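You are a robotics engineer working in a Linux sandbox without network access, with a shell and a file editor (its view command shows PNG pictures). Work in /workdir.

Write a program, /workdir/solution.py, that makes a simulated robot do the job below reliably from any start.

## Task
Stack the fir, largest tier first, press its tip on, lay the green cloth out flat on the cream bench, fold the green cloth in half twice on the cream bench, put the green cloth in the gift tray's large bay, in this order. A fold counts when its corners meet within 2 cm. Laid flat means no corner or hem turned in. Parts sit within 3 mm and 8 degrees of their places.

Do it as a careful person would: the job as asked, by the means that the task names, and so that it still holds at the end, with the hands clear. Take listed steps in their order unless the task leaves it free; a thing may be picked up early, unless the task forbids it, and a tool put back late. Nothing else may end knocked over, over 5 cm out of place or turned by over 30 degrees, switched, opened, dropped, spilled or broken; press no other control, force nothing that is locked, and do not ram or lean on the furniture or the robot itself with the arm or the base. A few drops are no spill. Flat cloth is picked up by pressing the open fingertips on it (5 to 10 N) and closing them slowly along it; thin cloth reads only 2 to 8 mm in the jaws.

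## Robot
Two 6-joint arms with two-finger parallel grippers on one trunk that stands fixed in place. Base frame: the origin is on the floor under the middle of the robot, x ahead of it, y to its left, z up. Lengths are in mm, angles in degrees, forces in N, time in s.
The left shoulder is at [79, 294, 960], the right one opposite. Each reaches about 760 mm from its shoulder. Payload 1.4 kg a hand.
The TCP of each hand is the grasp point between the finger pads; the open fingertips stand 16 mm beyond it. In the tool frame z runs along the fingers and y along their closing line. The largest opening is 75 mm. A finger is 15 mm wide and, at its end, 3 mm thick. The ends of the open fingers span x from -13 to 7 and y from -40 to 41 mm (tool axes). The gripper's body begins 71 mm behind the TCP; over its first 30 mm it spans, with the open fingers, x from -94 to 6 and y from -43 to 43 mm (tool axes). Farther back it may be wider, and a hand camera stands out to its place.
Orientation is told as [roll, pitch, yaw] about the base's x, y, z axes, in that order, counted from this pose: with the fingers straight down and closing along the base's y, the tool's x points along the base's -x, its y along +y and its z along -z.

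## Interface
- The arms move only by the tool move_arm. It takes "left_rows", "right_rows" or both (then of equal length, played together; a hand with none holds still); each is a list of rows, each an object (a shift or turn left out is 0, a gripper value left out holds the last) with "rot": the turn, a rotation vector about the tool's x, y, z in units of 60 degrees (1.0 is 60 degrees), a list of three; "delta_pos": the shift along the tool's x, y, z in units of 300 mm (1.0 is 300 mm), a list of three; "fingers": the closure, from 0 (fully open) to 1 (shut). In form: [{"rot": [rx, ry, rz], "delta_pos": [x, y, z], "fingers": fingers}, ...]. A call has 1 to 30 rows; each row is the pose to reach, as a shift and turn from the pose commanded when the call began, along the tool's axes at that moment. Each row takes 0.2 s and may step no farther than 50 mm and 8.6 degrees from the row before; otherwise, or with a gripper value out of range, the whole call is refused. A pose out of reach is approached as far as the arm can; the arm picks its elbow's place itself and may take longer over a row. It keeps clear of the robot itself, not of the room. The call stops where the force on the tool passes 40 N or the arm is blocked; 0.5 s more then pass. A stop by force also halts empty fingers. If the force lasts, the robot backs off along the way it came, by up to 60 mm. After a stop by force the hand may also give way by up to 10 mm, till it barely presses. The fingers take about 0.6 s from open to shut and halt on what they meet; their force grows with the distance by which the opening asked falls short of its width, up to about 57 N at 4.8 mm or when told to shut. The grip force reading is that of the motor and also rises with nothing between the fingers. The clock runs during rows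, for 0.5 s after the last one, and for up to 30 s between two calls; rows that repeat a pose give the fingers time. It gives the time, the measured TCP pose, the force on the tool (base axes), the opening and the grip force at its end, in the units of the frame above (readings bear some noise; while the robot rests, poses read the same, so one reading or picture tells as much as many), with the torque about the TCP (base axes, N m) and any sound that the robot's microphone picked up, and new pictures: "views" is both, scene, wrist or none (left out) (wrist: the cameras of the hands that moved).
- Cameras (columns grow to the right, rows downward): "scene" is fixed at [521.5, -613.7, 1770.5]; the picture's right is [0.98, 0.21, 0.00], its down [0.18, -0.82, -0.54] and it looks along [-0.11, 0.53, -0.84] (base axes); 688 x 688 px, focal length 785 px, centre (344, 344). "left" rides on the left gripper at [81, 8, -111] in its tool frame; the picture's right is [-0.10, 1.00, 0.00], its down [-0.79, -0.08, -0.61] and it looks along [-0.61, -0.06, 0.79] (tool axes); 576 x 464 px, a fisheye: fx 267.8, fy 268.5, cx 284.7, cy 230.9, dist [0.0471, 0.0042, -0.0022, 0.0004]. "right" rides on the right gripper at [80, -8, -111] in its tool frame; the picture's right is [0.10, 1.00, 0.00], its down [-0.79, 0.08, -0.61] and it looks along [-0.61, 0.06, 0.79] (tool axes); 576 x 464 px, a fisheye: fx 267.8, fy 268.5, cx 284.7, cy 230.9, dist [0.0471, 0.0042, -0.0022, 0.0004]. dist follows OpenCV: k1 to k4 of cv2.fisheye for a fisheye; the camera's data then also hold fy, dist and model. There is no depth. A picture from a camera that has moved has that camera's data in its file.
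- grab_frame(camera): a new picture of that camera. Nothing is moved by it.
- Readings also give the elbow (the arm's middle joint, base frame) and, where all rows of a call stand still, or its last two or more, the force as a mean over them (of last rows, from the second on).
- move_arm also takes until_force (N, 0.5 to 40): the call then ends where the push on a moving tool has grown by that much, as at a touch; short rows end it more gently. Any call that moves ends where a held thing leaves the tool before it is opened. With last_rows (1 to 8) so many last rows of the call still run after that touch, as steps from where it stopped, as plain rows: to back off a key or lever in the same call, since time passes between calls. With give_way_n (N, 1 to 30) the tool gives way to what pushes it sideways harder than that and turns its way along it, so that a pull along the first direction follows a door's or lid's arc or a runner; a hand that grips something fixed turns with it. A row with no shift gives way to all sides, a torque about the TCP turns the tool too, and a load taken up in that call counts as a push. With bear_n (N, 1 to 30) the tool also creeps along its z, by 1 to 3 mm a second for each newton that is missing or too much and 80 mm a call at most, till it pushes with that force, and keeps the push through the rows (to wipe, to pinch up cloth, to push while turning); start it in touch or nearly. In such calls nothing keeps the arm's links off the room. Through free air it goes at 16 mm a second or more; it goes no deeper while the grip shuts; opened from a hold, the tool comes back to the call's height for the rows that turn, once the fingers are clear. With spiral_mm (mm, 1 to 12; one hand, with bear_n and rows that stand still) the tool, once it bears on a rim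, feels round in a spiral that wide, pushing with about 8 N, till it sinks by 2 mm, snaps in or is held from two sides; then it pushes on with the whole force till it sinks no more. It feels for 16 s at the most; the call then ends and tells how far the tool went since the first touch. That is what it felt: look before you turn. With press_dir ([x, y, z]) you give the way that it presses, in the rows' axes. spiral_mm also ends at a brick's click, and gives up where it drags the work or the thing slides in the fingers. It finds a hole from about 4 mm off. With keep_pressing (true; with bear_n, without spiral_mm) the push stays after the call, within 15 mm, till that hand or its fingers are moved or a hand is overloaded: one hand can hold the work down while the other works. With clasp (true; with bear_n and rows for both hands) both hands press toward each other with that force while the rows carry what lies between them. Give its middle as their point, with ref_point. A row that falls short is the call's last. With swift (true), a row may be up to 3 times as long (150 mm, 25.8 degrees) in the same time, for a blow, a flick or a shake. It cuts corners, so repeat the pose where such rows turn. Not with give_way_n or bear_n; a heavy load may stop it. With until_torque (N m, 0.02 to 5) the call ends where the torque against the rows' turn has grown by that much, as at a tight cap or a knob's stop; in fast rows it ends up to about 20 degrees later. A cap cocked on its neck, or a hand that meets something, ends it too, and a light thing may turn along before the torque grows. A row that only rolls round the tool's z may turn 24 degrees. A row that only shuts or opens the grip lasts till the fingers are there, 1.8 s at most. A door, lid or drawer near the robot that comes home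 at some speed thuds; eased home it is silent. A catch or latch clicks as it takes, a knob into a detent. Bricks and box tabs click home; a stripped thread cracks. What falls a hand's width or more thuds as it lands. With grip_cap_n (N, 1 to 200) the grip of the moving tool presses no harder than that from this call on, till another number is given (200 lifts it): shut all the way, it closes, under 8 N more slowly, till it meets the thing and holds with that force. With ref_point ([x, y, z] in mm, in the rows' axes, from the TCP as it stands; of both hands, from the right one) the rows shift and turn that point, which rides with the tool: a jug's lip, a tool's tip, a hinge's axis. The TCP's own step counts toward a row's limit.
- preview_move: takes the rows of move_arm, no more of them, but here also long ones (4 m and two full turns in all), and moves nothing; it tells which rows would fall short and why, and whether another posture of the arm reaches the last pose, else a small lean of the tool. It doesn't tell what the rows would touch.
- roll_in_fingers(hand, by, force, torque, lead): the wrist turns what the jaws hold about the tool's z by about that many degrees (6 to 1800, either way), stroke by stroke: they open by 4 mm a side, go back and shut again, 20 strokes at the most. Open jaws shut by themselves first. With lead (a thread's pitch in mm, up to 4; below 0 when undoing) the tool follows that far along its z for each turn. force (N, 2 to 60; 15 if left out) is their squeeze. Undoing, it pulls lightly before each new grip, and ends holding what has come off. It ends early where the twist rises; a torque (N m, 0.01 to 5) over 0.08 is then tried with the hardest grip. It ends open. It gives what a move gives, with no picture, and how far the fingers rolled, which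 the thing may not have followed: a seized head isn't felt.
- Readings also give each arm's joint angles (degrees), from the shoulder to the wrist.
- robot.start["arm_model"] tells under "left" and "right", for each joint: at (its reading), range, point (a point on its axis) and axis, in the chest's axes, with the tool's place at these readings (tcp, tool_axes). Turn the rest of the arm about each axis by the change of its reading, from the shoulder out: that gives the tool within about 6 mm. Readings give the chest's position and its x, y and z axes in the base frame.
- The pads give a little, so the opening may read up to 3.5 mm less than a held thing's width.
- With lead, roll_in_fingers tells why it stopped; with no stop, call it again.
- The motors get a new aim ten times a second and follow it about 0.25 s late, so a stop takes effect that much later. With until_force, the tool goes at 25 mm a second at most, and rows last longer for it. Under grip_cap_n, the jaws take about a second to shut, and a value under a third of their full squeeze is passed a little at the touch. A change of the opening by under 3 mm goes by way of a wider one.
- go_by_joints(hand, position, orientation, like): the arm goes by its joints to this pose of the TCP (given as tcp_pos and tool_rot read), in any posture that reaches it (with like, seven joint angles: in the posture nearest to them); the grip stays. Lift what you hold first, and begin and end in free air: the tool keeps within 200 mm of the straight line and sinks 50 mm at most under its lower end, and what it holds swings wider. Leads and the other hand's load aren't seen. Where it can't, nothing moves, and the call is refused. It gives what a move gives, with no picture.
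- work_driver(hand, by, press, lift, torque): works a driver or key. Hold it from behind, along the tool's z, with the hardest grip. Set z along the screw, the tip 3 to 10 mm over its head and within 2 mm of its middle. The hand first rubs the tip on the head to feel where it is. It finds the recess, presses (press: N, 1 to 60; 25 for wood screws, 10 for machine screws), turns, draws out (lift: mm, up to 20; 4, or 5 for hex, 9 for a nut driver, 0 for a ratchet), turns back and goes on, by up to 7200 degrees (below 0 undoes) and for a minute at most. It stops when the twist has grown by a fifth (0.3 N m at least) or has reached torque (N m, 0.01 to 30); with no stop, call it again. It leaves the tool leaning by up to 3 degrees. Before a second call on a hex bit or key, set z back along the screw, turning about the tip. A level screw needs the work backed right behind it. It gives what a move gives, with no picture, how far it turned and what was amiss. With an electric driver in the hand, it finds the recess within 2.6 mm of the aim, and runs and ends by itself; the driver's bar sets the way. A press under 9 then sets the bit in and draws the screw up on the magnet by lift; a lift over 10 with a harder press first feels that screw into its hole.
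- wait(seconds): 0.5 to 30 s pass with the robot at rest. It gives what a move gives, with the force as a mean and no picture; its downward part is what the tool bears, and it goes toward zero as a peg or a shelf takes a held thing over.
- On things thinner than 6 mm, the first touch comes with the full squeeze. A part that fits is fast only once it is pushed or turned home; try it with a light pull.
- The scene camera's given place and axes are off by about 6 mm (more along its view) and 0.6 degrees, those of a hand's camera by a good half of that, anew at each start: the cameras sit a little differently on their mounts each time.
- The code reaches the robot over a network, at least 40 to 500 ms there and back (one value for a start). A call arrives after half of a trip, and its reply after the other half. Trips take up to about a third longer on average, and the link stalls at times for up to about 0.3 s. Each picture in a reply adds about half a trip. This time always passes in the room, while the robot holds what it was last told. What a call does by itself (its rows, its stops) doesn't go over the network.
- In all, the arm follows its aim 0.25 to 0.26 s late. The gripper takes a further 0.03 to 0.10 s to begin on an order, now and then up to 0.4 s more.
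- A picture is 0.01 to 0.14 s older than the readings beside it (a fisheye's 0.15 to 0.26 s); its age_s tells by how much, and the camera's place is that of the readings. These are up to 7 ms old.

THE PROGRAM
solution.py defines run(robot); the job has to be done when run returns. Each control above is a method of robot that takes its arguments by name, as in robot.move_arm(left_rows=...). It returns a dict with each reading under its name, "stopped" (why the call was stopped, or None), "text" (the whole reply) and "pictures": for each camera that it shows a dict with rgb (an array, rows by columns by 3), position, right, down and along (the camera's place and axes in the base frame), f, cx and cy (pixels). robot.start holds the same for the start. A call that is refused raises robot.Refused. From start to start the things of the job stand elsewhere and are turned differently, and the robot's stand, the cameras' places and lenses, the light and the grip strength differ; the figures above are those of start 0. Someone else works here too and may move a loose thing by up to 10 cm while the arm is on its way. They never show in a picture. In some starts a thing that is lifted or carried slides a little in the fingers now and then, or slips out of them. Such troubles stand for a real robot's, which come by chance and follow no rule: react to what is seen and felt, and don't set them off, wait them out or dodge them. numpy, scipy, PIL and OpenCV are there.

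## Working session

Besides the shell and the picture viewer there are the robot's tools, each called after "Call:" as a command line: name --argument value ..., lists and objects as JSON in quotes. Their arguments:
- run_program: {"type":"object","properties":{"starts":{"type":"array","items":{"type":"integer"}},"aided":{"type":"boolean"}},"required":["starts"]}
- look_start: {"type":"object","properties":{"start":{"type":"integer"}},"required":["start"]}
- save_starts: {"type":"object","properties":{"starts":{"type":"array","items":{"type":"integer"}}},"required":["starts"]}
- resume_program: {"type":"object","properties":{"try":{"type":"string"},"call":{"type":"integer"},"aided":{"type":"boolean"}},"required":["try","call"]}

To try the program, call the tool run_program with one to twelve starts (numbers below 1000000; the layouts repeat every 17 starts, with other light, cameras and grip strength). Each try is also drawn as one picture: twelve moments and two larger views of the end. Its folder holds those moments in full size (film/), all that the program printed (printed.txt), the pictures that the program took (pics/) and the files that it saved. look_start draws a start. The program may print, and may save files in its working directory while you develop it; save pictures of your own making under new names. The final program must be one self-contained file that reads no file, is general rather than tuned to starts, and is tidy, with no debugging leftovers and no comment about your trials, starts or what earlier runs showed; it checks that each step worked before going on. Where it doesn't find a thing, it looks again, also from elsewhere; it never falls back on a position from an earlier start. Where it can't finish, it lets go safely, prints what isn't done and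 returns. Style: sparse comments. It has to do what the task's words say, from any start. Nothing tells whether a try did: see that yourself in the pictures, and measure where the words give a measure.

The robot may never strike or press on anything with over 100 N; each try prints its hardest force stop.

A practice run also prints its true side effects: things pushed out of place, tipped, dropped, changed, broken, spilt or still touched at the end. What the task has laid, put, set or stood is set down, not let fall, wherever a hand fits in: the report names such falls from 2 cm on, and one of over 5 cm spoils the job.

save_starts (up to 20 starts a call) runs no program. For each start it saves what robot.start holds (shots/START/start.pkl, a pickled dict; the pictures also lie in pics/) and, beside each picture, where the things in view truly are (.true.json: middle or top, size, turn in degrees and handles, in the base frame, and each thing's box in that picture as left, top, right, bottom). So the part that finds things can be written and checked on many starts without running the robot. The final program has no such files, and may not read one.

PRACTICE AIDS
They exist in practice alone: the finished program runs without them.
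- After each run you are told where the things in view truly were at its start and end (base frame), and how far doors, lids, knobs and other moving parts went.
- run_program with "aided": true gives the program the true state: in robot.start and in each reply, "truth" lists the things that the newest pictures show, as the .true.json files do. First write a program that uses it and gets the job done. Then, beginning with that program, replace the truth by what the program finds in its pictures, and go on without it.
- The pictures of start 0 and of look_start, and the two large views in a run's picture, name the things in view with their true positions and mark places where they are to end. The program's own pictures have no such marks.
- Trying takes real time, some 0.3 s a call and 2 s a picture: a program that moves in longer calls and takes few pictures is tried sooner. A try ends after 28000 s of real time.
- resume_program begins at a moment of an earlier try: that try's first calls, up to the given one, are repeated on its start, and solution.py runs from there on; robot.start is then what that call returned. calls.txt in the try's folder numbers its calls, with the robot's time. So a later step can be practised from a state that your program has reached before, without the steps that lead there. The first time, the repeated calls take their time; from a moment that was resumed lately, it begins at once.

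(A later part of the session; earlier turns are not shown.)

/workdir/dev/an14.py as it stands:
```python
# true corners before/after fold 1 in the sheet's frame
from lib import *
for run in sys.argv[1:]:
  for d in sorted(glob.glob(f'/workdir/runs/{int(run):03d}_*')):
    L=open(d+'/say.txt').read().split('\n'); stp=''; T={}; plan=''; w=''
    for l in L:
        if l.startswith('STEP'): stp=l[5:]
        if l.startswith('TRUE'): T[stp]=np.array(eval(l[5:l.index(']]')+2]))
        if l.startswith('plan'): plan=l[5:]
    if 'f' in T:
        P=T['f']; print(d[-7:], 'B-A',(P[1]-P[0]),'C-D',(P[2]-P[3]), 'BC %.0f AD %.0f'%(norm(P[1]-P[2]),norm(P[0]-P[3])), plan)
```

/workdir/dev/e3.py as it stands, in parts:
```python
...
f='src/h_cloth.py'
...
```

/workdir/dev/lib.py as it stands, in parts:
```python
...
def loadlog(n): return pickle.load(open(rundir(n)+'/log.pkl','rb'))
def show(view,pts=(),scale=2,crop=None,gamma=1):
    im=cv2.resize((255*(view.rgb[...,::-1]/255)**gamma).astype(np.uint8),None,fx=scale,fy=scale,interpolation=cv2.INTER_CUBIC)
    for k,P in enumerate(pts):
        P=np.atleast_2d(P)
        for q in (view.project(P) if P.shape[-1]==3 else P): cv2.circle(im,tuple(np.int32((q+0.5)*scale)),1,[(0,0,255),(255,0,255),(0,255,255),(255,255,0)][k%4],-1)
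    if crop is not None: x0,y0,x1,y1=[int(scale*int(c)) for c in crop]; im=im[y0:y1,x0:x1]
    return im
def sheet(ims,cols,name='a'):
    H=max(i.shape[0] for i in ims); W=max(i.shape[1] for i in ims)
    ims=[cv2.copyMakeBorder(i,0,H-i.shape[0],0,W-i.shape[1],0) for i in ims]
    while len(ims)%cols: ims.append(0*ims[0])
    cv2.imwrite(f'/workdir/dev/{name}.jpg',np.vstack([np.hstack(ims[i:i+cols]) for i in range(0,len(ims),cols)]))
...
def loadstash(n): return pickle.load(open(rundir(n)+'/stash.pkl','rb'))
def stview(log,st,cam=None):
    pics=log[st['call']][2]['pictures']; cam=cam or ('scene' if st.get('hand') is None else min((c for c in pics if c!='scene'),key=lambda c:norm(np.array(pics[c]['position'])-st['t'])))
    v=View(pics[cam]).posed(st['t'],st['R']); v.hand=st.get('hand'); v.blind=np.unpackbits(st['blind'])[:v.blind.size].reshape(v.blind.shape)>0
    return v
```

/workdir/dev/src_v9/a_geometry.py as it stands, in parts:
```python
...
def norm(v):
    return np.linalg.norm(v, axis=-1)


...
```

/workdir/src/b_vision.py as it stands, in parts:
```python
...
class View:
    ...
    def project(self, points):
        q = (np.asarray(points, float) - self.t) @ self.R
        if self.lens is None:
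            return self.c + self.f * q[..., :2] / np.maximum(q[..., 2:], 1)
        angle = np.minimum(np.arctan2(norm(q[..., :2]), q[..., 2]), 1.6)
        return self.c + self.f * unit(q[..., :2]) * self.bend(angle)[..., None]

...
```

Call:
run_program --starts '[23,28,42,43,45,48,49,50,51,52]' --aided true

```text
start 23: the program ran to its end; ended at 801 s after 330 calls; force stops 0; side effects: none; picture: runs/035_start23/film.png
truly, at the start (base frame, mm): largest fir tier middle [322.0, -98.0, 748.0], turned 154.0 degrees; large fir tier middle [421.0, -122.0, 748.0], turned -50.0 degrees; middle fir tier middle [262.0, -177.0, 748.0], turned -172.0 degrees; small fir tier middle [394.0, -227.0, 748.0], turned 60.0 degrees; smallest fir tier middle [479.0, -220.0, 748.0], turned 55.0 degrees; fir tip middle [537.0, -111.0, 755.0], turned -38.0 degrees; green cloth middle [386.0, 126.0, 742.0], its own corners [[197.0, 222.0, 741.0], [466.0, 116.0, 742.0], [591.0, 53.0, 741.0], [427.0, 164.0, 741.0]], 65% lying open; cream bench top [457.0, -95.0, 740.0], turned -90.0 degrees; gift tray's large bay top [432.0, -390.0, 745.0], turned -90.0 degrees; fir tree foot middle [267.0, -340.0, 809.0], turned -90.0 degrees; gift tray middle [382.0, -390.0, 755.0], turned -90.0 degrees
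truly, at the end (base frame, mm): largest fir tier middle [267.0, -340.0, 787.0], turned 106.0 degrees; large fir tier middle [267.0, -340.0, 804.0], turned -108.0 degrees; middle fir tier middle [267.0, -340.0, 821.0], turned -149.0 degrees; small fir tier middle [267.0, -340.0, 838.0], turned 35.0 degrees; smallest fir tier middle [300.0, -302.0, 762.0], turned -15.0 degrees; fir tip middle [537.0, -112.0, 755.0], turned -35.0 degrees; green cloth middle [444.0, -387.0, 751.0], its own corners [[360.0, -322.0, 748.0], [363.0, -325.0, 746.0], [356.0, -305.0, 746.0], [343.0, -340.0, 747.0]], 29% lying open; cream bench top [457.0, -95.0, 740.0], turned -90.0 degrees; gift tray's large bay top [432.0, -390.0, 745.0], turned -90.0 degrees; fir tree foot middle [267.0, -340.0, 809.0], turned -90.0 degrees; gift tray middle [382.0, -390.0, 755.0], turned -90.0 degrees
FIR the fallen smallest tier is out of reach

start 28: the program ran to its end; ended at 941 s after 283 calls; force stops 0; side effects: none; picture: runs/035_start28/film.png
truly, at the start (base frame, mm): largest fir tier middle [266.0, -36.0, 748.0], turned 132.0 degrees; large fir tier middle [360.0, -103.0, 748.0], turned -87.0 degrees; middle fir tier middle [615.0, -72.0, 748.0], turned 130.0 degrees; small fir tier middle [507.0, -109.0, 748.0], turned -55.0 degrees; smallest fir tier middle [513.0, -31.0, 748.0], turned 56.0 degrees; fir tip middle [370.0, -17.0, 755.0], turned 168.0 degrees; green cloth middle [514.0, 241.0, 742.0], its own corners [[328.0, 344.0, 741.0], [593.0, 229.0, 742.0], [717.0, 161.0, 741.0], [556.0, 278.0, 741.0]], 65% lying open; cream bench top [507.0, 5.0, 740.0], turned -90.0 degrees; gift tray's large bay top [482.0, -290.0, 745.0], turned -90.0 degrees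; fir tree foot middle [317.0, -240.0, 809.0], turned -90.0 degrees; gift tray middle [432.0, -290.0, 755.0], turned -90.0 degrees
truly, at the end (base frame, mm): largest fir tier middle [347.0, -166.0, 769.0], turned 132.0 degrees; large fir tier middle [360.0, -104.0, 748.0], turned -86.0 degrees; middle fir tier middle [615.0, -72.0, 748.0], turned 130.0 degrees; small fir tier middle [507.0, -109.0, 748.0], turned -55.0 degrees; fir tip middle [423.0, -85.0, 755.0], turned 36.0 degrees; green cloth middle [419.0, 72.0, 742.0], its own corners [[283.0, -121.0, 753.0], [540.0, -76.0, 741.0], [566.0, 253.0, 741.0], [266.0, 247.0, 741.0]], 93% lying open; cream bench top [507.0, 5.0, 740.0], turned -90.0 degrees; gift tray's large bay top [483.0, -293.0, 745.0], turned -90.0 degrees; fir tree foot middle [318.0, -243.0, 809.0], turned -90.0 degrees; gift tray middle [433.0, -293.0, 755.0], turned -90.0 degrees
FIR the largest tier is not on the fir
Stopped, since the hands cannot take hold of the cloth. Not done: fold it once, fold it again, put it in the large bay.

start 42: the program ran to its end; ended at 2457 s after 701 calls; force stops 0; side effects: none; picture: runs/035_start42/film.png
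truly, at the start (base frame, mm): largest fir tier middle [301.0, -116.0, 748.0], turned -109.0 degrees; large fir tier middle [508.0, -49.0, 748.0], turned 95.0 degrees; middle fir tier middle [414.0, -72.0, 748.0], turned 128.0 degrees; small fir tier middle [339.0, 7.0, 748.0], turned 163.0 degrees; smallest fir tier middle [234.0, -13.0, 748.0], turned -100.0 degrees; fir tip middle [421.0, -3.0, 755.0], turned -134.0 degrees; green cloth middle [438.0, 216.0, 742.0], its own corners [[271.0, 347.0, 741.0], [514.0, 191.0, 742.0], [626.0, 105.0, 741.0], [486.0, 245.0, 741.0]], 65% lying open; cream bench top [457.0, 5.0, 740.0], turned -90.0 degrees; gift tray's large bay top [432.0, -290.0, 745.0], turned -90.0 degrees; fir tree foot middle [267.0, -240.0, 809.0], turned -90.0 degrees; gift tray middle [382.0, -290.0, 755.0], turned -90.0 degrees
truly, at the end (base frame, mm): largest fir tier middle [268.0, -241.0, 787.0], turned -121.0 degrees; large fir tier middle [303.0, -108.0, 748.0], turned 77.0 degrees; middle fir tier middle [474.0, -104.0, 748.0], turned 116.0 degrees; smallest fir tier middle [234.0, -13.0, 748.0], turned -100.0 degrees; fir tip middle [404.0, -35.0, 755.0], turned -75.0 degrees; green cloth middle [318.0, 103.0, 744.0], its own corners [[212.0, 286.0, 741.0], [378.0, 46.0, 744.0], [435.0, -27.0, 741.0], [373.0, 112.0, 741.0]], 60% lying open; cream bench top [457.0, 5.0, 740.0], turned -90.0 degrees; gift tray's large bay top [432.0, -290.0, 745.0], turned -90.0 degrees; fir tree foot middle [267.0, -240.0, 809.0], turned -90.0 degrees; gift tray middle [382.0, -290.0, 755.0], turned -90.0 degrees
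FIR the large tier is not on the fir
Stopped, since the hands cannot take hold of the cloth. Not done: lay the cloth flat, fold it once, fold it again, put it in the large bay.

start 43: the program ran to its end; ended at 686 s after 268 calls; force stops 0; side effects: none; picture: runs/035_start43/film.png
truly, at the start (base frame, mm): largest fir tier middle [274.0, -114.0, 748.0], turned -19.0 degrees; large fir tier middle [567.0, -85.0, 748.0], turned 95.0 degrees; middle fir tier middle [229.0, 69.0, 748.0], turned -93.0 degrees; small fir tier middle [452.0, -54.0, 748.0], turned 97.0 degrees; smallest fir tier middle [372.0, -100.0, 748.0], turned 77.0 degrees; fir tip middle [452.0, 3.0, 755.0], turned 105.0 degrees; green cloth middle [462.0, 218.0, 742.0], its own corners [[297.0, 351.0, 741.0], [538.0, 192.0, 742.0], [648.0, 104.0, 741.0], [511.0, 246.0, 741.0]], 65% lying open; cream bench top [507.0, 5.0, 740.0], turned -90.0 degrees; gift tray's large bay top [482.0, -290.0, 745.0], turned -90.0 degrees; fir tree foot middle [317.0, -240.0, 809.0], turned -90.0 degrees; gift tray middle [432.0, -290.0, 755.0], turned -90.0 degrees
truly, at the end (base frame, mm): largest fir tier middle [316.0, -241.0, 787.0], turned -60.0 degrees; large fir tier middle [316.0, -241.0, 804.0], turned 35.0 degrees; middle fir tier middle [316.0, -241.0, 821.0], turned -28.0 degrees; small fir tier middle [316.0, -241.0, 838.0], turned -154.0 degrees; smallest fir tier middle [316.0, -241.0, 855.0], turned 56.0 degrees; fir tip middle [343.0, -189.0, 764.0], turned 30.0 degrees; green cloth middle [496.0, -293.0, 749.0], its own corners [[430.0, -200.0, 746.0], [426.0, -202.0, 746.0], [423.0, -203.0, 748.0], [432.0, -210.0, 749.0]], 27% lying open; cream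 bench top [507.0, 5.0, 740.0], turned -90.0 degrees; gift tray's large bay top [482.0, -290.0, 745.0], turned -90.0 degrees; fir tree foot middle [316.0, -241.0, 809.0], turned -90.0 degrees; gift tray middle [432.0, -290.0, 755.0], turned -90.0 degrees
FIR the tip is out of reach

start 45: the program ran to its end; ended at 591 s after 216 calls; force stops 0; side effects: none; picture: runs/035_start45/film.png
truly, at the start (base frame, mm): largest fir tier middle [266.0, -36.0, 748.0], turned 132.0 degrees; large fir tier middle [360.0, -103.0, 748.0], turned -87.0 degrees; middle fir tier middle [615.0, -72.0, 748.0], turned 130.0 degrees; small fir tier middle [507.0, -109.0, 748.0], turned -55.0 degrees; smallest fir tier middle [513.0, -31.0, 748.0], turned 56.0 degrees; fir tip middle [370.0, -17.0, 755.0], turned 168.0 degrees; green cloth middle [514.0, 241.0, 742.0], its own corners [[328.0, 344.0, 741.0], [593.0, 229.0, 742.0], [717.0, 161.0, 741.0], [556.0, 278.0, 741.0]], 65% lying open; cream bench top [507.0, 5.0, 740.0], turned -90.0 degrees; gift tray's large bay top [482.0, -290.0, 745.0], turned -90.0 degrees; fir tree foot middle [317.0, -240.0, 809.0], turned -90.0 degrees; gift tray middle [432.0, -290.0, 755.0], turned -90.0 degrees
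truly, at the end (base frame, mm): largest fir tier middle [318.0, -240.0, 787.0], turned 92.0 degrees; large fir tier middle [316.0, -241.0, 804.0], turned -118.0 degrees; middle fir tier middle [347.0, -193.0, 766.0], turned -94.0 degrees; small fir tier middle [507.0, -109.0, 748.0], turned -55.0 degrees; smallest fir tier middle [517.0, -33.0, 748.0], turned 53.0 degrees; fir tip middle [442.0, -130.0, 755.0], turned -24.0 degrees; green cloth middle [369.0, 63.0, 741.0], its own corners [[231.0, -137.0, 741.0], [499.0, -83.0, 741.0], [499.0, 259.0, 741.0], [332.0, 148.0, 741.0]], 93% lying open; cream bench top [507.0, 5.0, 740.0], turned -90.0 degrees; gift tray's large bay top [482.0, -290.0, 745.0], turned -90.0 degrees; fir tree foot middle [317.0, -241.0, 809.0], turned -90.0 degrees; gift tray middle [432.0, -290.0, 755.0], turned -90.0 degrees
FIR the middle tier is out of reach
Stopped, since the hands cannot take hold of the cloth. Not done: lay the cloth flat, fold it once, fold it again, put it in the large bay.

start 48: the program ran to its end; ended at 934 s after 414 calls; force stops 0; side effects: none; picture: runs/035_start48/film.png
truly, at the start (base frame, mm): largest fir tier middle [437.0, -62.0, 748.0], turned 166.0 degrees; large fir tier middle [665.0, -67.0, 748.0], turned 126.0 degrees; middle fir tier middle [244.0, -120.0, 748.0], turned 87.0 degrees; small fir tier middle [312.0, -40.0, 748.0], turned 161.0 degrees; smallest fir tier middle [513.0, -63.0, 748.0], turned 153.0 degrees; fir tip middle [573.0, -62.0, 755.0], turned -71.0 degrees; green cloth middle [457.0, 208.0, 742.0], its own corners [[320.0, 371.0, 741.0], [526.0, 168.0, 742.0], [617.0, 61.0, 741.0], [509.0, 228.0, 741.0]], 64% lying open; cream bench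 top [507.0, 5.0, 740.0], turned -90.0 degrees; gift tray's large bay top [482.0, -290.0, 745.0], turned -90.0 degrees; fir tree foot middle [317.0, -240.0, 809.0], turned -90.0 degrees; gift tray middle [432.0, -290.0, 755.0], turned -90.0 degrees
truly, at the end (base frame, mm): largest fir tier middle [318.0, -238.0, 787.0], turned 116.0 degrees; large fir tier middle [318.0, -238.0, 804.0], turned 137.0 degrees; middle fir tier middle [318.0, -238.0, 821.0], turned -103.0 degrees; small fir tier middle [318.0, -237.0, 838.0], turned 119.0 degrees; smallest fir tier middle [318.0, -238.0, 855.0], turned 88.0 degrees; fir tip middle [318.0, -238.0, 880.0], turned -160.0 degrees; green cloth middle [485.0, -279.0, 749.0], its own corners [[410.0, -195.0, 746.0], [407.0, -199.0, 746.0], [404.0, -194.0, 747.0], [406.0, -207.0, 748.0]], 27% lying open; cream bench top [507.0, 5.0, 740.0], turned -90.0 degrees; gift tray's large bay top [482.0, -290.0, 745.0], turned -90.0 degrees; fir tree foot middle [318.0, -238.0, 809.0], turned -90.0 degrees; gift tray middle [432.0, -290.0, 755.0], turned -90.0 degrees

start 49: the program ran to its end; ended at 1057 s after 378 calls; force stops 1, the hardest at 40 N; side effects: none; picture: runs/035_start49/film.png
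truly, at the start (base frame, mm): largest fir tier middle [401.0, -59.0, 748.0], turned -110.0 degrees; large fir tier middle [649.0, 43.0, 748.0], turned -144.0 degrees; middle fir tier middle [311.0, -34.0, 748.0], turned 90.0 degrees; small fir tier middle [550.0, 18.0, 748.0], turned -8.0 degrees; smallest fir tier middle [448.0, 33.0, 748.0], turned 122.0 degrees; fir tip middle [616.0, -72.0, 755.0], turned -136.0 degrees; green cloth middle [543.0, 252.0, 742.0], its own corners [[352.0, 344.0, 741.0], [623.0, 245.0, 742.0], [750.0, 185.0, 741.0], [583.0, 292.0, 741.0]], 65% lying open; cream bench top [557.0, 55.0, 740.0], turned -90.0 degrees; gift tray's large bay top [532.0, -240.0, 745.0], turned -90.0 degrees; fir tree foot middle [367.0, -190.0, 809.0], turned -90.0 degrees; gift tray middle [482.0, -240.0, 755.0], turned -90.0 degrees
truly, at the end (base frame, mm): largest fir tier middle [364.0, -191.0, 787.0], turned 177.0 degrees; large fir tier middle [364.0, -191.0, 804.0], turned 155.0 degrees; middle fir tier middle [364.0, -191.0, 821.0], turned 123.0 degrees; small fir tier middle [396.0, -125.0, 778.0], turned 23.0 degrees; smallest fir tier middle [296.0, 7.0, 748.0], turned 126.0 degrees; fir tip middle [618.0, -77.0, 755.0], turned -123.0 degrees; green cloth middle [543.0, -242.0, 749.0], its own corners [[474.0, -149.0, 746.0], [472.0, -150.0, 746.0], [477.0, -146.0, 747.0], [476.0, -161.0, 749.0]], 26% lying open; cream bench top [557.0, 55.0, 740.0], turned -90.0 degrees; gift tray's large bay top [532.0, -240.0, 745.0], turned -90.0 degrees; fir tree foot middle [365.0, -190.0, 809.0], turned -90.0 degrees; gift tray middle [482.0, -240.0, 755.0], turned -90.0 degrees
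FIR the small tier is out of reach

start 50: the program ran to its end; ended at 1239 s after 432 calls; force stops 0; side effects: none; picture: runs/035_start50/film.png
truly, at the start (base frame, mm): largest fir tier middle [330.0, -145.0, 748.0], turned 59.0 degrees; large fir tier middle [505.0, -100.0, 748.0], turned -123.0 degrees; middle fir tier middle [244.0, -79.0, 748.0], turned -62.0 degrees; small fir tier middle [335.0, -59.0, 748.0], turned 7.0 degrees; smallest fir tier middle [427.0, -69.0, 748.0], turned -146.0 degrees; fir tip middle [202.0, -183.0, 755.0], turned -64.0 degrees; green cloth middle [446.0, 168.0, 742.0], its own corners [[269.0, 287.0, 741.0], [523.0, 149.0, 742.0], [640.0, 70.0, 741.0], [491.0, 201.0, 741.0]], 64% lying open; cream bench top [457.0, -45.0, 740.0], turned -90.0 degrees; gift tray's large bay top [432.0, -340.0, 745.0], turned -90.0 degrees; fir tree foot middle [267.0, -290.0, 809.0], turned -90.0 degrees; gift tray middle [382.0, -340.0, 755.0], turned -90.0 degrees
truly, at the end (base frame, mm): largest fir tier middle [261.0, -294.0, 787.0], turned 40.0 degrees; large fir tier middle [262.0, -294.0, 804.0], turned -19.0 degrees; middle fir tier middle [261.0, -240.0, 767.0], turned 163.0 degrees; small fir tier middle [340.0, -88.0, 748.0], turned -30.0 degrees; smallest fir tier middle [434.0, -92.0, 748.0], turned 176.0 degrees; fir tip middle [202.0, -183.0, 755.0], turned -64.0 degrees; green cloth middle [441.0, 72.0, 743.0], its own corners [[375.0, 166.0, 741.0], [371.0, 163.0, 741.0], [373.0, 164.0, 744.0], [372.0, 157.0, 744.0]], 27% lying open; cream bench top [457.0, -45.0, 740.0], turned -90.0 degrees; gift tray's large bay top [432.0, -340.0, 745.0], turned -90.0 degrees; fir tree foot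 middle [262.0, -294.0, 809.0], turned -88.0 degrees; gift tray middle [382.0, -340.0, 755.0], turned -90.0 degrees
FIR the middle tier is out of reach
Stopped, since the cloth is not in the bay. Not done: put it in the large bay.

start 51: the program ran to its end; ended at 915 s after 300 calls; force stops 0; side effects: none; picture: runs/035_start51/film.png
truly, at the start (base frame, mm): largest fir tier middle [271.0, 13.0, 748.0], turned 148.0 degrees; large fir tier middle [526.0, -23.0, 748.0], turned -95.0 degrees; middle fir tier middle [359.0, 57.0, 748.0], turned -61.0 degrees; small fir tier middle [607.0, -57.0, 748.0], turned -74.0 degrees; smallest fir tier middle [395.0, -84.0, 748.0], turned -167.0 degrees; fir tip middle [454.0, -74.0, 755.0], turned 111.0 degrees; green cloth middle [484.0, 314.0, 742.0], its own corners [[339.0, 469.0, 741.0], [555.0, 278.0, 742.0], [652.0, 175.0, 741.0], [537.0, 334.0, 741.0]], 65% lying open; cream bench top [507.0, 55.0, 740.0], turned -90.0 degrees; gift tray's large bay top [482.0, -240.0, 745.0], turned -90.0 degrees; fir tree foot middle [317.0, -190.0, 809.0], turned -90.0 degrees; gift tray middle [432.0, -240.0, 755.0], turned -90.0 degrees
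truly, at the end (base frame, mm): largest fir tier middle [318.0, -191.0, 787.0], turned 114.0 degrees; large fir tier middle [333.0, -141.0, 776.0], turned -155.0 degrees; middle fir tier middle [246.0, 48.0, 748.0], turned -48.0 degrees; small fir tier middle [607.0, -57.0, 748.0], turned -74.0 degrees; smallest fir tier middle [422.0, -107.0, 748.0], turned 142.0 degrees; fir tip middle [454.0, -107.0, 752.0], turned -174.0 degrees; green cloth middle [487.0, -232.0, 748.0], its own corners [[409.0, -149.0, 746.0], [412.0, -154.0, 747.0], [409.0, -150.0, 748.0], [407.0, -158.0, 749.0]], 27% lying open; cream bench top [507.0, 55.0, 740.0], turned -90.0 degrees; gift tray's large bay top [482.0, -240.0, 745.0], turned -90.0 degrees; fir tree foot middle [318.0, -191.0, 809.0], turned -90.0 degrees; gift tray middle [432.0, -240.0, 755.0], turned -90.0 degrees
FIR the large tier is not on the fir

start 52: the program ran to its end; ended at 638 s after 287 calls; force stops 0; side effects: none; picture: runs/035_start52/film.png
truly, at the start (base frame, mm): largest fir tier middle [375.0, -70.0, 748.0], turned -91.0 degrees; large fir tier middle [572.0, -104.0, 748.0], turned 12.0 degrees; middle fir tier middle [238.0, -157.0, 748.0], turned -81.0 degrees; small fir tier middle [218.0, -70.0, 748.0], turned -119.0 degrees; smallest fir tier middle [432.0, -144.0, 748.0], turned -145.0 degrees; fir tip middle [357.0, -156.0, 755.0], turned 7.0 degrees; green cloth middle [472.0, 143.0, 742.0], its own corners [[288.0, 251.0, 741.0], [550.0, 129.0, 742.0], [672.0, 55.0, 741.0], [516.0, 178.0, 741.0]], 65% lying open; cream bench top [457.0, -45.0, 740.0], turned -90.0 degrees; gift tray's large bay top [432.0, -340.0, 745.0], turned -90.0 degrees; fir tree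 foot middle [267.0, -290.0, 809.0], turned -90.0 degrees; gift tray middle [382.0, -340.0, 755.0], turned -90.0 degrees
truly, at the end (base frame, mm): largest fir tier middle [269.0, -290.0, 787.0], turned -138.0 degrees; large fir tier middle [269.0, -290.0, 804.0], turned 145.0 degrees; middle fir tier middle [269.0, -290.0, 821.0], turned -168.0 degrees; small fir tier middle [268.0, -290.0, 838.0], turned -105.0 degrees; smallest fir tier middle [269.0, -290.0, 855.0], turned 173.0 degrees; fir tip middle [269.0, -290.0, 880.0], turned -22.0 degrees; green cloth middle [431.0, -328.0, 748.0], its own corners [[351.0, -249.0, 746.0], [350.0, -251.0, 746.0], [345.0, -251.0, 747.0], [348.0, -258.0, 748.0]], 27% lying open; cream bench top [457.0, -45.0, 740.0], turned -90.0 degrees; gift tray's large bay top [432.0, -340.0, 745.0], turned -90.0 degrees; fir tree foot middle [269.0, -290.0, 809.0], turned -90.0 degrees; gift tray middle [382.0, -340.0, 755.0], turned -90.0 degrees
```

```bash
cd /workdir/dev; python3 an14.py 35 | cut -c1-60; python3 an16.py 35; for s in 23 28 42 43 45 48 49 50 51 52; do echo == $s; grep -E '^DROP|^rescue|^LOCATED|  fallen|   grip |FIRFAIL' ../runs/035_start$s/say.txt | sed -E 's/\[\([0-9]+, [0-9]+\).*//; s/array//' | cut -c1-100 | awk '/^rescue/{printf "r "; next} /fallen \[/{printf "c%s/%s/%s ", $(NF-3),$(NF-1),$NF; next} {print}' | head -9; done
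```

```text
start23 B-A [  28 -295    0] C-D [  13 -297    0] BC 23 AD 2
start28 B-A [257  45 -12] C-D [300   6   0] BC 330 AD 369 
start43 B-A [4 1 0] C-D [5 6 1] BC 380 AD 375 [405.1 126.4 -
start48 B-A [3 2 0] C-D [5 5 1] BC 379 AD 376 [396.1 119.4 -
start49 B-A [3 3 0] C-D [6 8 1] BC 380 AD 375 [424.5 115.7 -
start50 B-A [3 2 0] C-D [4 8 1] BC 380 AD 374 [405.6 173.9 0
start51 B-A [-3  6  1] C-D [2 6 1] BC 376 AD 376 [398.3 126.
start52 B-A [-1  0  1] C-D [4 3 0] BC 379 AD 376 [395. 119.9
35 23 -21,  5 -23, -5  -3,-14 <26> |-20,  4 -23, -6  -1,-15 <27> | dz 2.1 F 1 w3.0 |  -3, -3 -20, -8  16,-20 <37>
35 43  -2,  5  -2, -1   8,  5 <12> | -3,  5   0, -3   9,  8 <14> | dz 2.0 F 1 w3.1 |  -2,  4   1, -3   8,  6 <11>
35 48  -3,  4 -13,  1  -2,  3 <13> | -4,  4 -13,  1  -2,  3 <13> | dz 2.7 F 1 w2.3 |  -4,  3  -5, -3   8, -2 <13>
35 49  -3,  3 -14,  7  -1, 10 <16> | -3,  3 -13,  7   1,  8 <15> | dz 1.4 F 1 w2.3 |  -1,  2  -4,  5  11,  4 <15>
35 51  -7, -3 -16, -6  -8, -9 <17> | -8, -2 -16, -6  -7,-10 <17> | dz 1.8 F 1 w2.8 |  -5, -2  -4, -3   3, -5 < 9>
35 52  -1,  1 -11, -5  -7, -1 <12> | -2,  2 -11, -6  -6, -3 <13> | dz 1.3 F 1 w2.7 |  -2,  1  -1, -5   7, -3 < 9>
== 23
r c7.5/55/2 LOCATED [301.8 -276.4 781.7] 10 (([302.1, -277.2, 778. ]), 0)
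   grip right 14.0 [301.8 -277.6 771.3] [-5.7 0. -30.4] -8
c5.5/108/4 LOCATED [282.5 -233.5 751.7] 3 (([282.1, -234.2, 748. ]), 0)
DROP smallest tier 8 9 [303.3 -314.6 895.9]
r c5.7/49/2 LOCATED [295.4 -304.9 765.2] 51 (([296.1, -305.2, 763. ]), 53)
FIRFAIL the fallen smallest tier is out of reach
== 28
DROP largest tier 7 9 [336.3 -193.5 888.7]
r r r r r r r r r FIRFAIL the largest tier is not on the fir
== 42
DROP large tier 16 20 [290.5 -177.9 878.9]
r c5.8/89/4 LOCATED [293. -110.9 758.2] 6 (([293.1, -112.5, 748. ]), 180)
   grip right 14.0 [292.3 -110.8 747.8] [-3.1 8. -60.6] -14
c7.3/93/4 LOCATED [291.9 -107.7 759. ] 6 (([292.2, -108.5, 748. ]), 180)
   grip right 14.0 [291.4 -107.5 748.5] [-2.3 8. -60.4] -13
c5.9/96/4 LOCATED [291.9 -107.6 759.6] 5 (([292.2, -108.5, 748. ]), 180)
   grip right 14.0 [291.7 -107.2 749.2] [0. 8. -60.] -13
c8.6/99/4 LOCATED [292. -107.2 759.1] 6 (([292.2, -108.5, 748. ]), 180)
   grip right 14.0 [291.5 -107. 748.7] [-1.9 8. -60.4] -13
== 43
DROP largest tier 5 9 [339.4 -169. 867.7]
r DROP tip 9 10 [338.7 -206.7 896.5]
r FIRFAIL the tip is out of reach
== 45
DROP large tier 2 6 [347.7 -156.5 850. ]
r c12.2/60/2 LOCATED [348.9 -141.4 753.7] 22 (([349.6, -144.3, 748. ]), 0)
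   grip right 14.0 [350.2 -144.4 743.7] [-3. 16. 104.7] 5
c1.6/84/3 LOCATED [344.1 -126.7 750.8] 4 (([344.6, -127.4, 748. ]), 0)
DROP middle tier 5 6 [333.7 -194.5 888.4]
r r FIRFAIL the middle tier is out of reach
== 48
DROP large tier 3 6 [355.6 -183.2 871.7]
r c3.9/55/2 LOCATED [370.1 -181.8 781. ] 9 (([368.6, -183.1, 778. ]), 0)
   grip right 14.0 [368.6 -182.4 770.6] [-8.5 0. -59.7] 4
c1.6/61/2 LOCATED [387.9 -135. 750.9] 6 (([387.6, -135.1, 748. ]), 0)
DROP middle tier 4 7 [326.3 -178.6 872.3]
r r r c51.3/109/5 LOCATED [295. -353.7 770.9] 87 (([294.8, -354.2, 767. ]), 90)
   grip right 4.1 [296.9 -361.3 765.8] [-22.6 -30. -51.6] -55
c1.6/60/2 LOCATED [372.4 -137. 750.9] 3 (([372.6, -138.1, 748. ]), 0)
DROP small tier 5 8 [340.8 -170.8 876.8]
== 49
DROP largest tier 3 6 [365. -114.8 870.6]
r c1.2/42/2 LOCATED [366.3 -25.1 764.3] 3 (([366.8, -23.7, 748. ]), 180)
   grip right 14.0 [365.7 -23.3 754. ] [2.1 16. -59.5] -13
c1.0/57/2 LOCATED [391.9 -50.3 760.9] 4 (([392.8, -50.8, 748. ]), 180)
   grip right 14.0 [391.8 -49.8 750.5] [0.7 8. -59.9] -12
c1.4/55/2 LOCATED [394.9 -51.2 759.6] 3 (([394.8, -51.8, 748. ]), 180)
   grip right 14.0 [394.3 -50.8 749.2] [-2. 8. -60.3] -11
c1.8/55/2 LOCATED [395. -50.7 760.6] 3 (([394.8, -51.8, 748. ]), 180)
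   grip right 14.0 [394.4 -50.3 750.2] [-1.9 8. -60.3] -10
== 50
DROP largest tier 5 11 [294.5 -228.2 922. ]
r c21.6/78/3 LOCATED [320.2 -183.3 753.8] 16 (([321.4, -185.5, 748. ]), 0)
   grip right 14.0 [322.9 -187.6 744.9] [1.6 -40. -60.9] 24
c2.9/60/2 LOCATED [366.8 -154.7 751.5] 2 (([366.4, -155.5, 748. ]), 0)
DROP large tier 7 11 [347.2 -235. 878.2]
r c0.8/58/2 LOCATED [373.9 -163.9 759.1] 4 (([372.4, -164.5, 748. ]), 180)
   grip right 14.0 [373.4 -163.3 748.6] [-2.9 8. -90.5] -11
c4.3/77/3 LOCATED [366.4 -174.5 759.8] 3 (([372.4, -164.5, 748. ]), 180)
   grip right 14.0 [366.2 -173.8 749.3] [-1.2 8. -90.2] -11
== 51
DROP large tier 9 10 [334.8 -140.9 895.9]
r r r r r r r r r FIRFAIL the large tier is not on the fir
== 52
DROP large tier 11 13 [293.8 -252.6 887.9]
r c10.2/55/2 LOCATED [321.5 -270.4 779.7] 13 (([323.7, -269.4, 778. ]), 0)
   grip right 9.0 [323. -270.7 772.5] [-11.9 15.7 86.1] -23
```

```bash
cd /workdir/dev; cat > an17.py <<'E'
# an17.py RUN:START:first:count ... fallen-part views
from lib import *
ims=[]
for a in sys.argv[1:]:
    r,s,i,c=a.split(':'); n=r+':'+s; log=loadlog(n); S=[s for s in loadstash(n) if s['tag']=='fallen'][int(i):][:int(c)]
    for st in S:
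        v=stview(log,st); T=st['true'][0]; q=v.project(T); h=max(25,65*v.f[0]/norm(T-v.t)); W=220
        im=show(v,scale=1,gamma=.8); im[v.blind]//=2
        M=np.array([[W/2/h,0,W/2-q[0]*W/2/h],[0,W/2/h,W/2-q[1]*W/2/h]]); im=cv2.warpAffine(im,M,(W,W))
        if st['pixels']:
            for p,cut in zip(*st['pixels']): cv2.circle(im,tuple(np.int32(M@[*p,1])),0,(0,0,255) if cut else (255,0,255),-1)
        cv2.putText(im,f"{s} {st['call']} t{st['true'][1]}",(3,12),0,.4,(255,0,0),1); ims.append(im)
sheet(ims,6)
E
python3 an17.py 35:28:0:2 35:51:0:2 35:43:0:4 35:45:-4:2 35:23:-5:5 35:49:0:5 35:42:0:4
```

```text
(no output)
```

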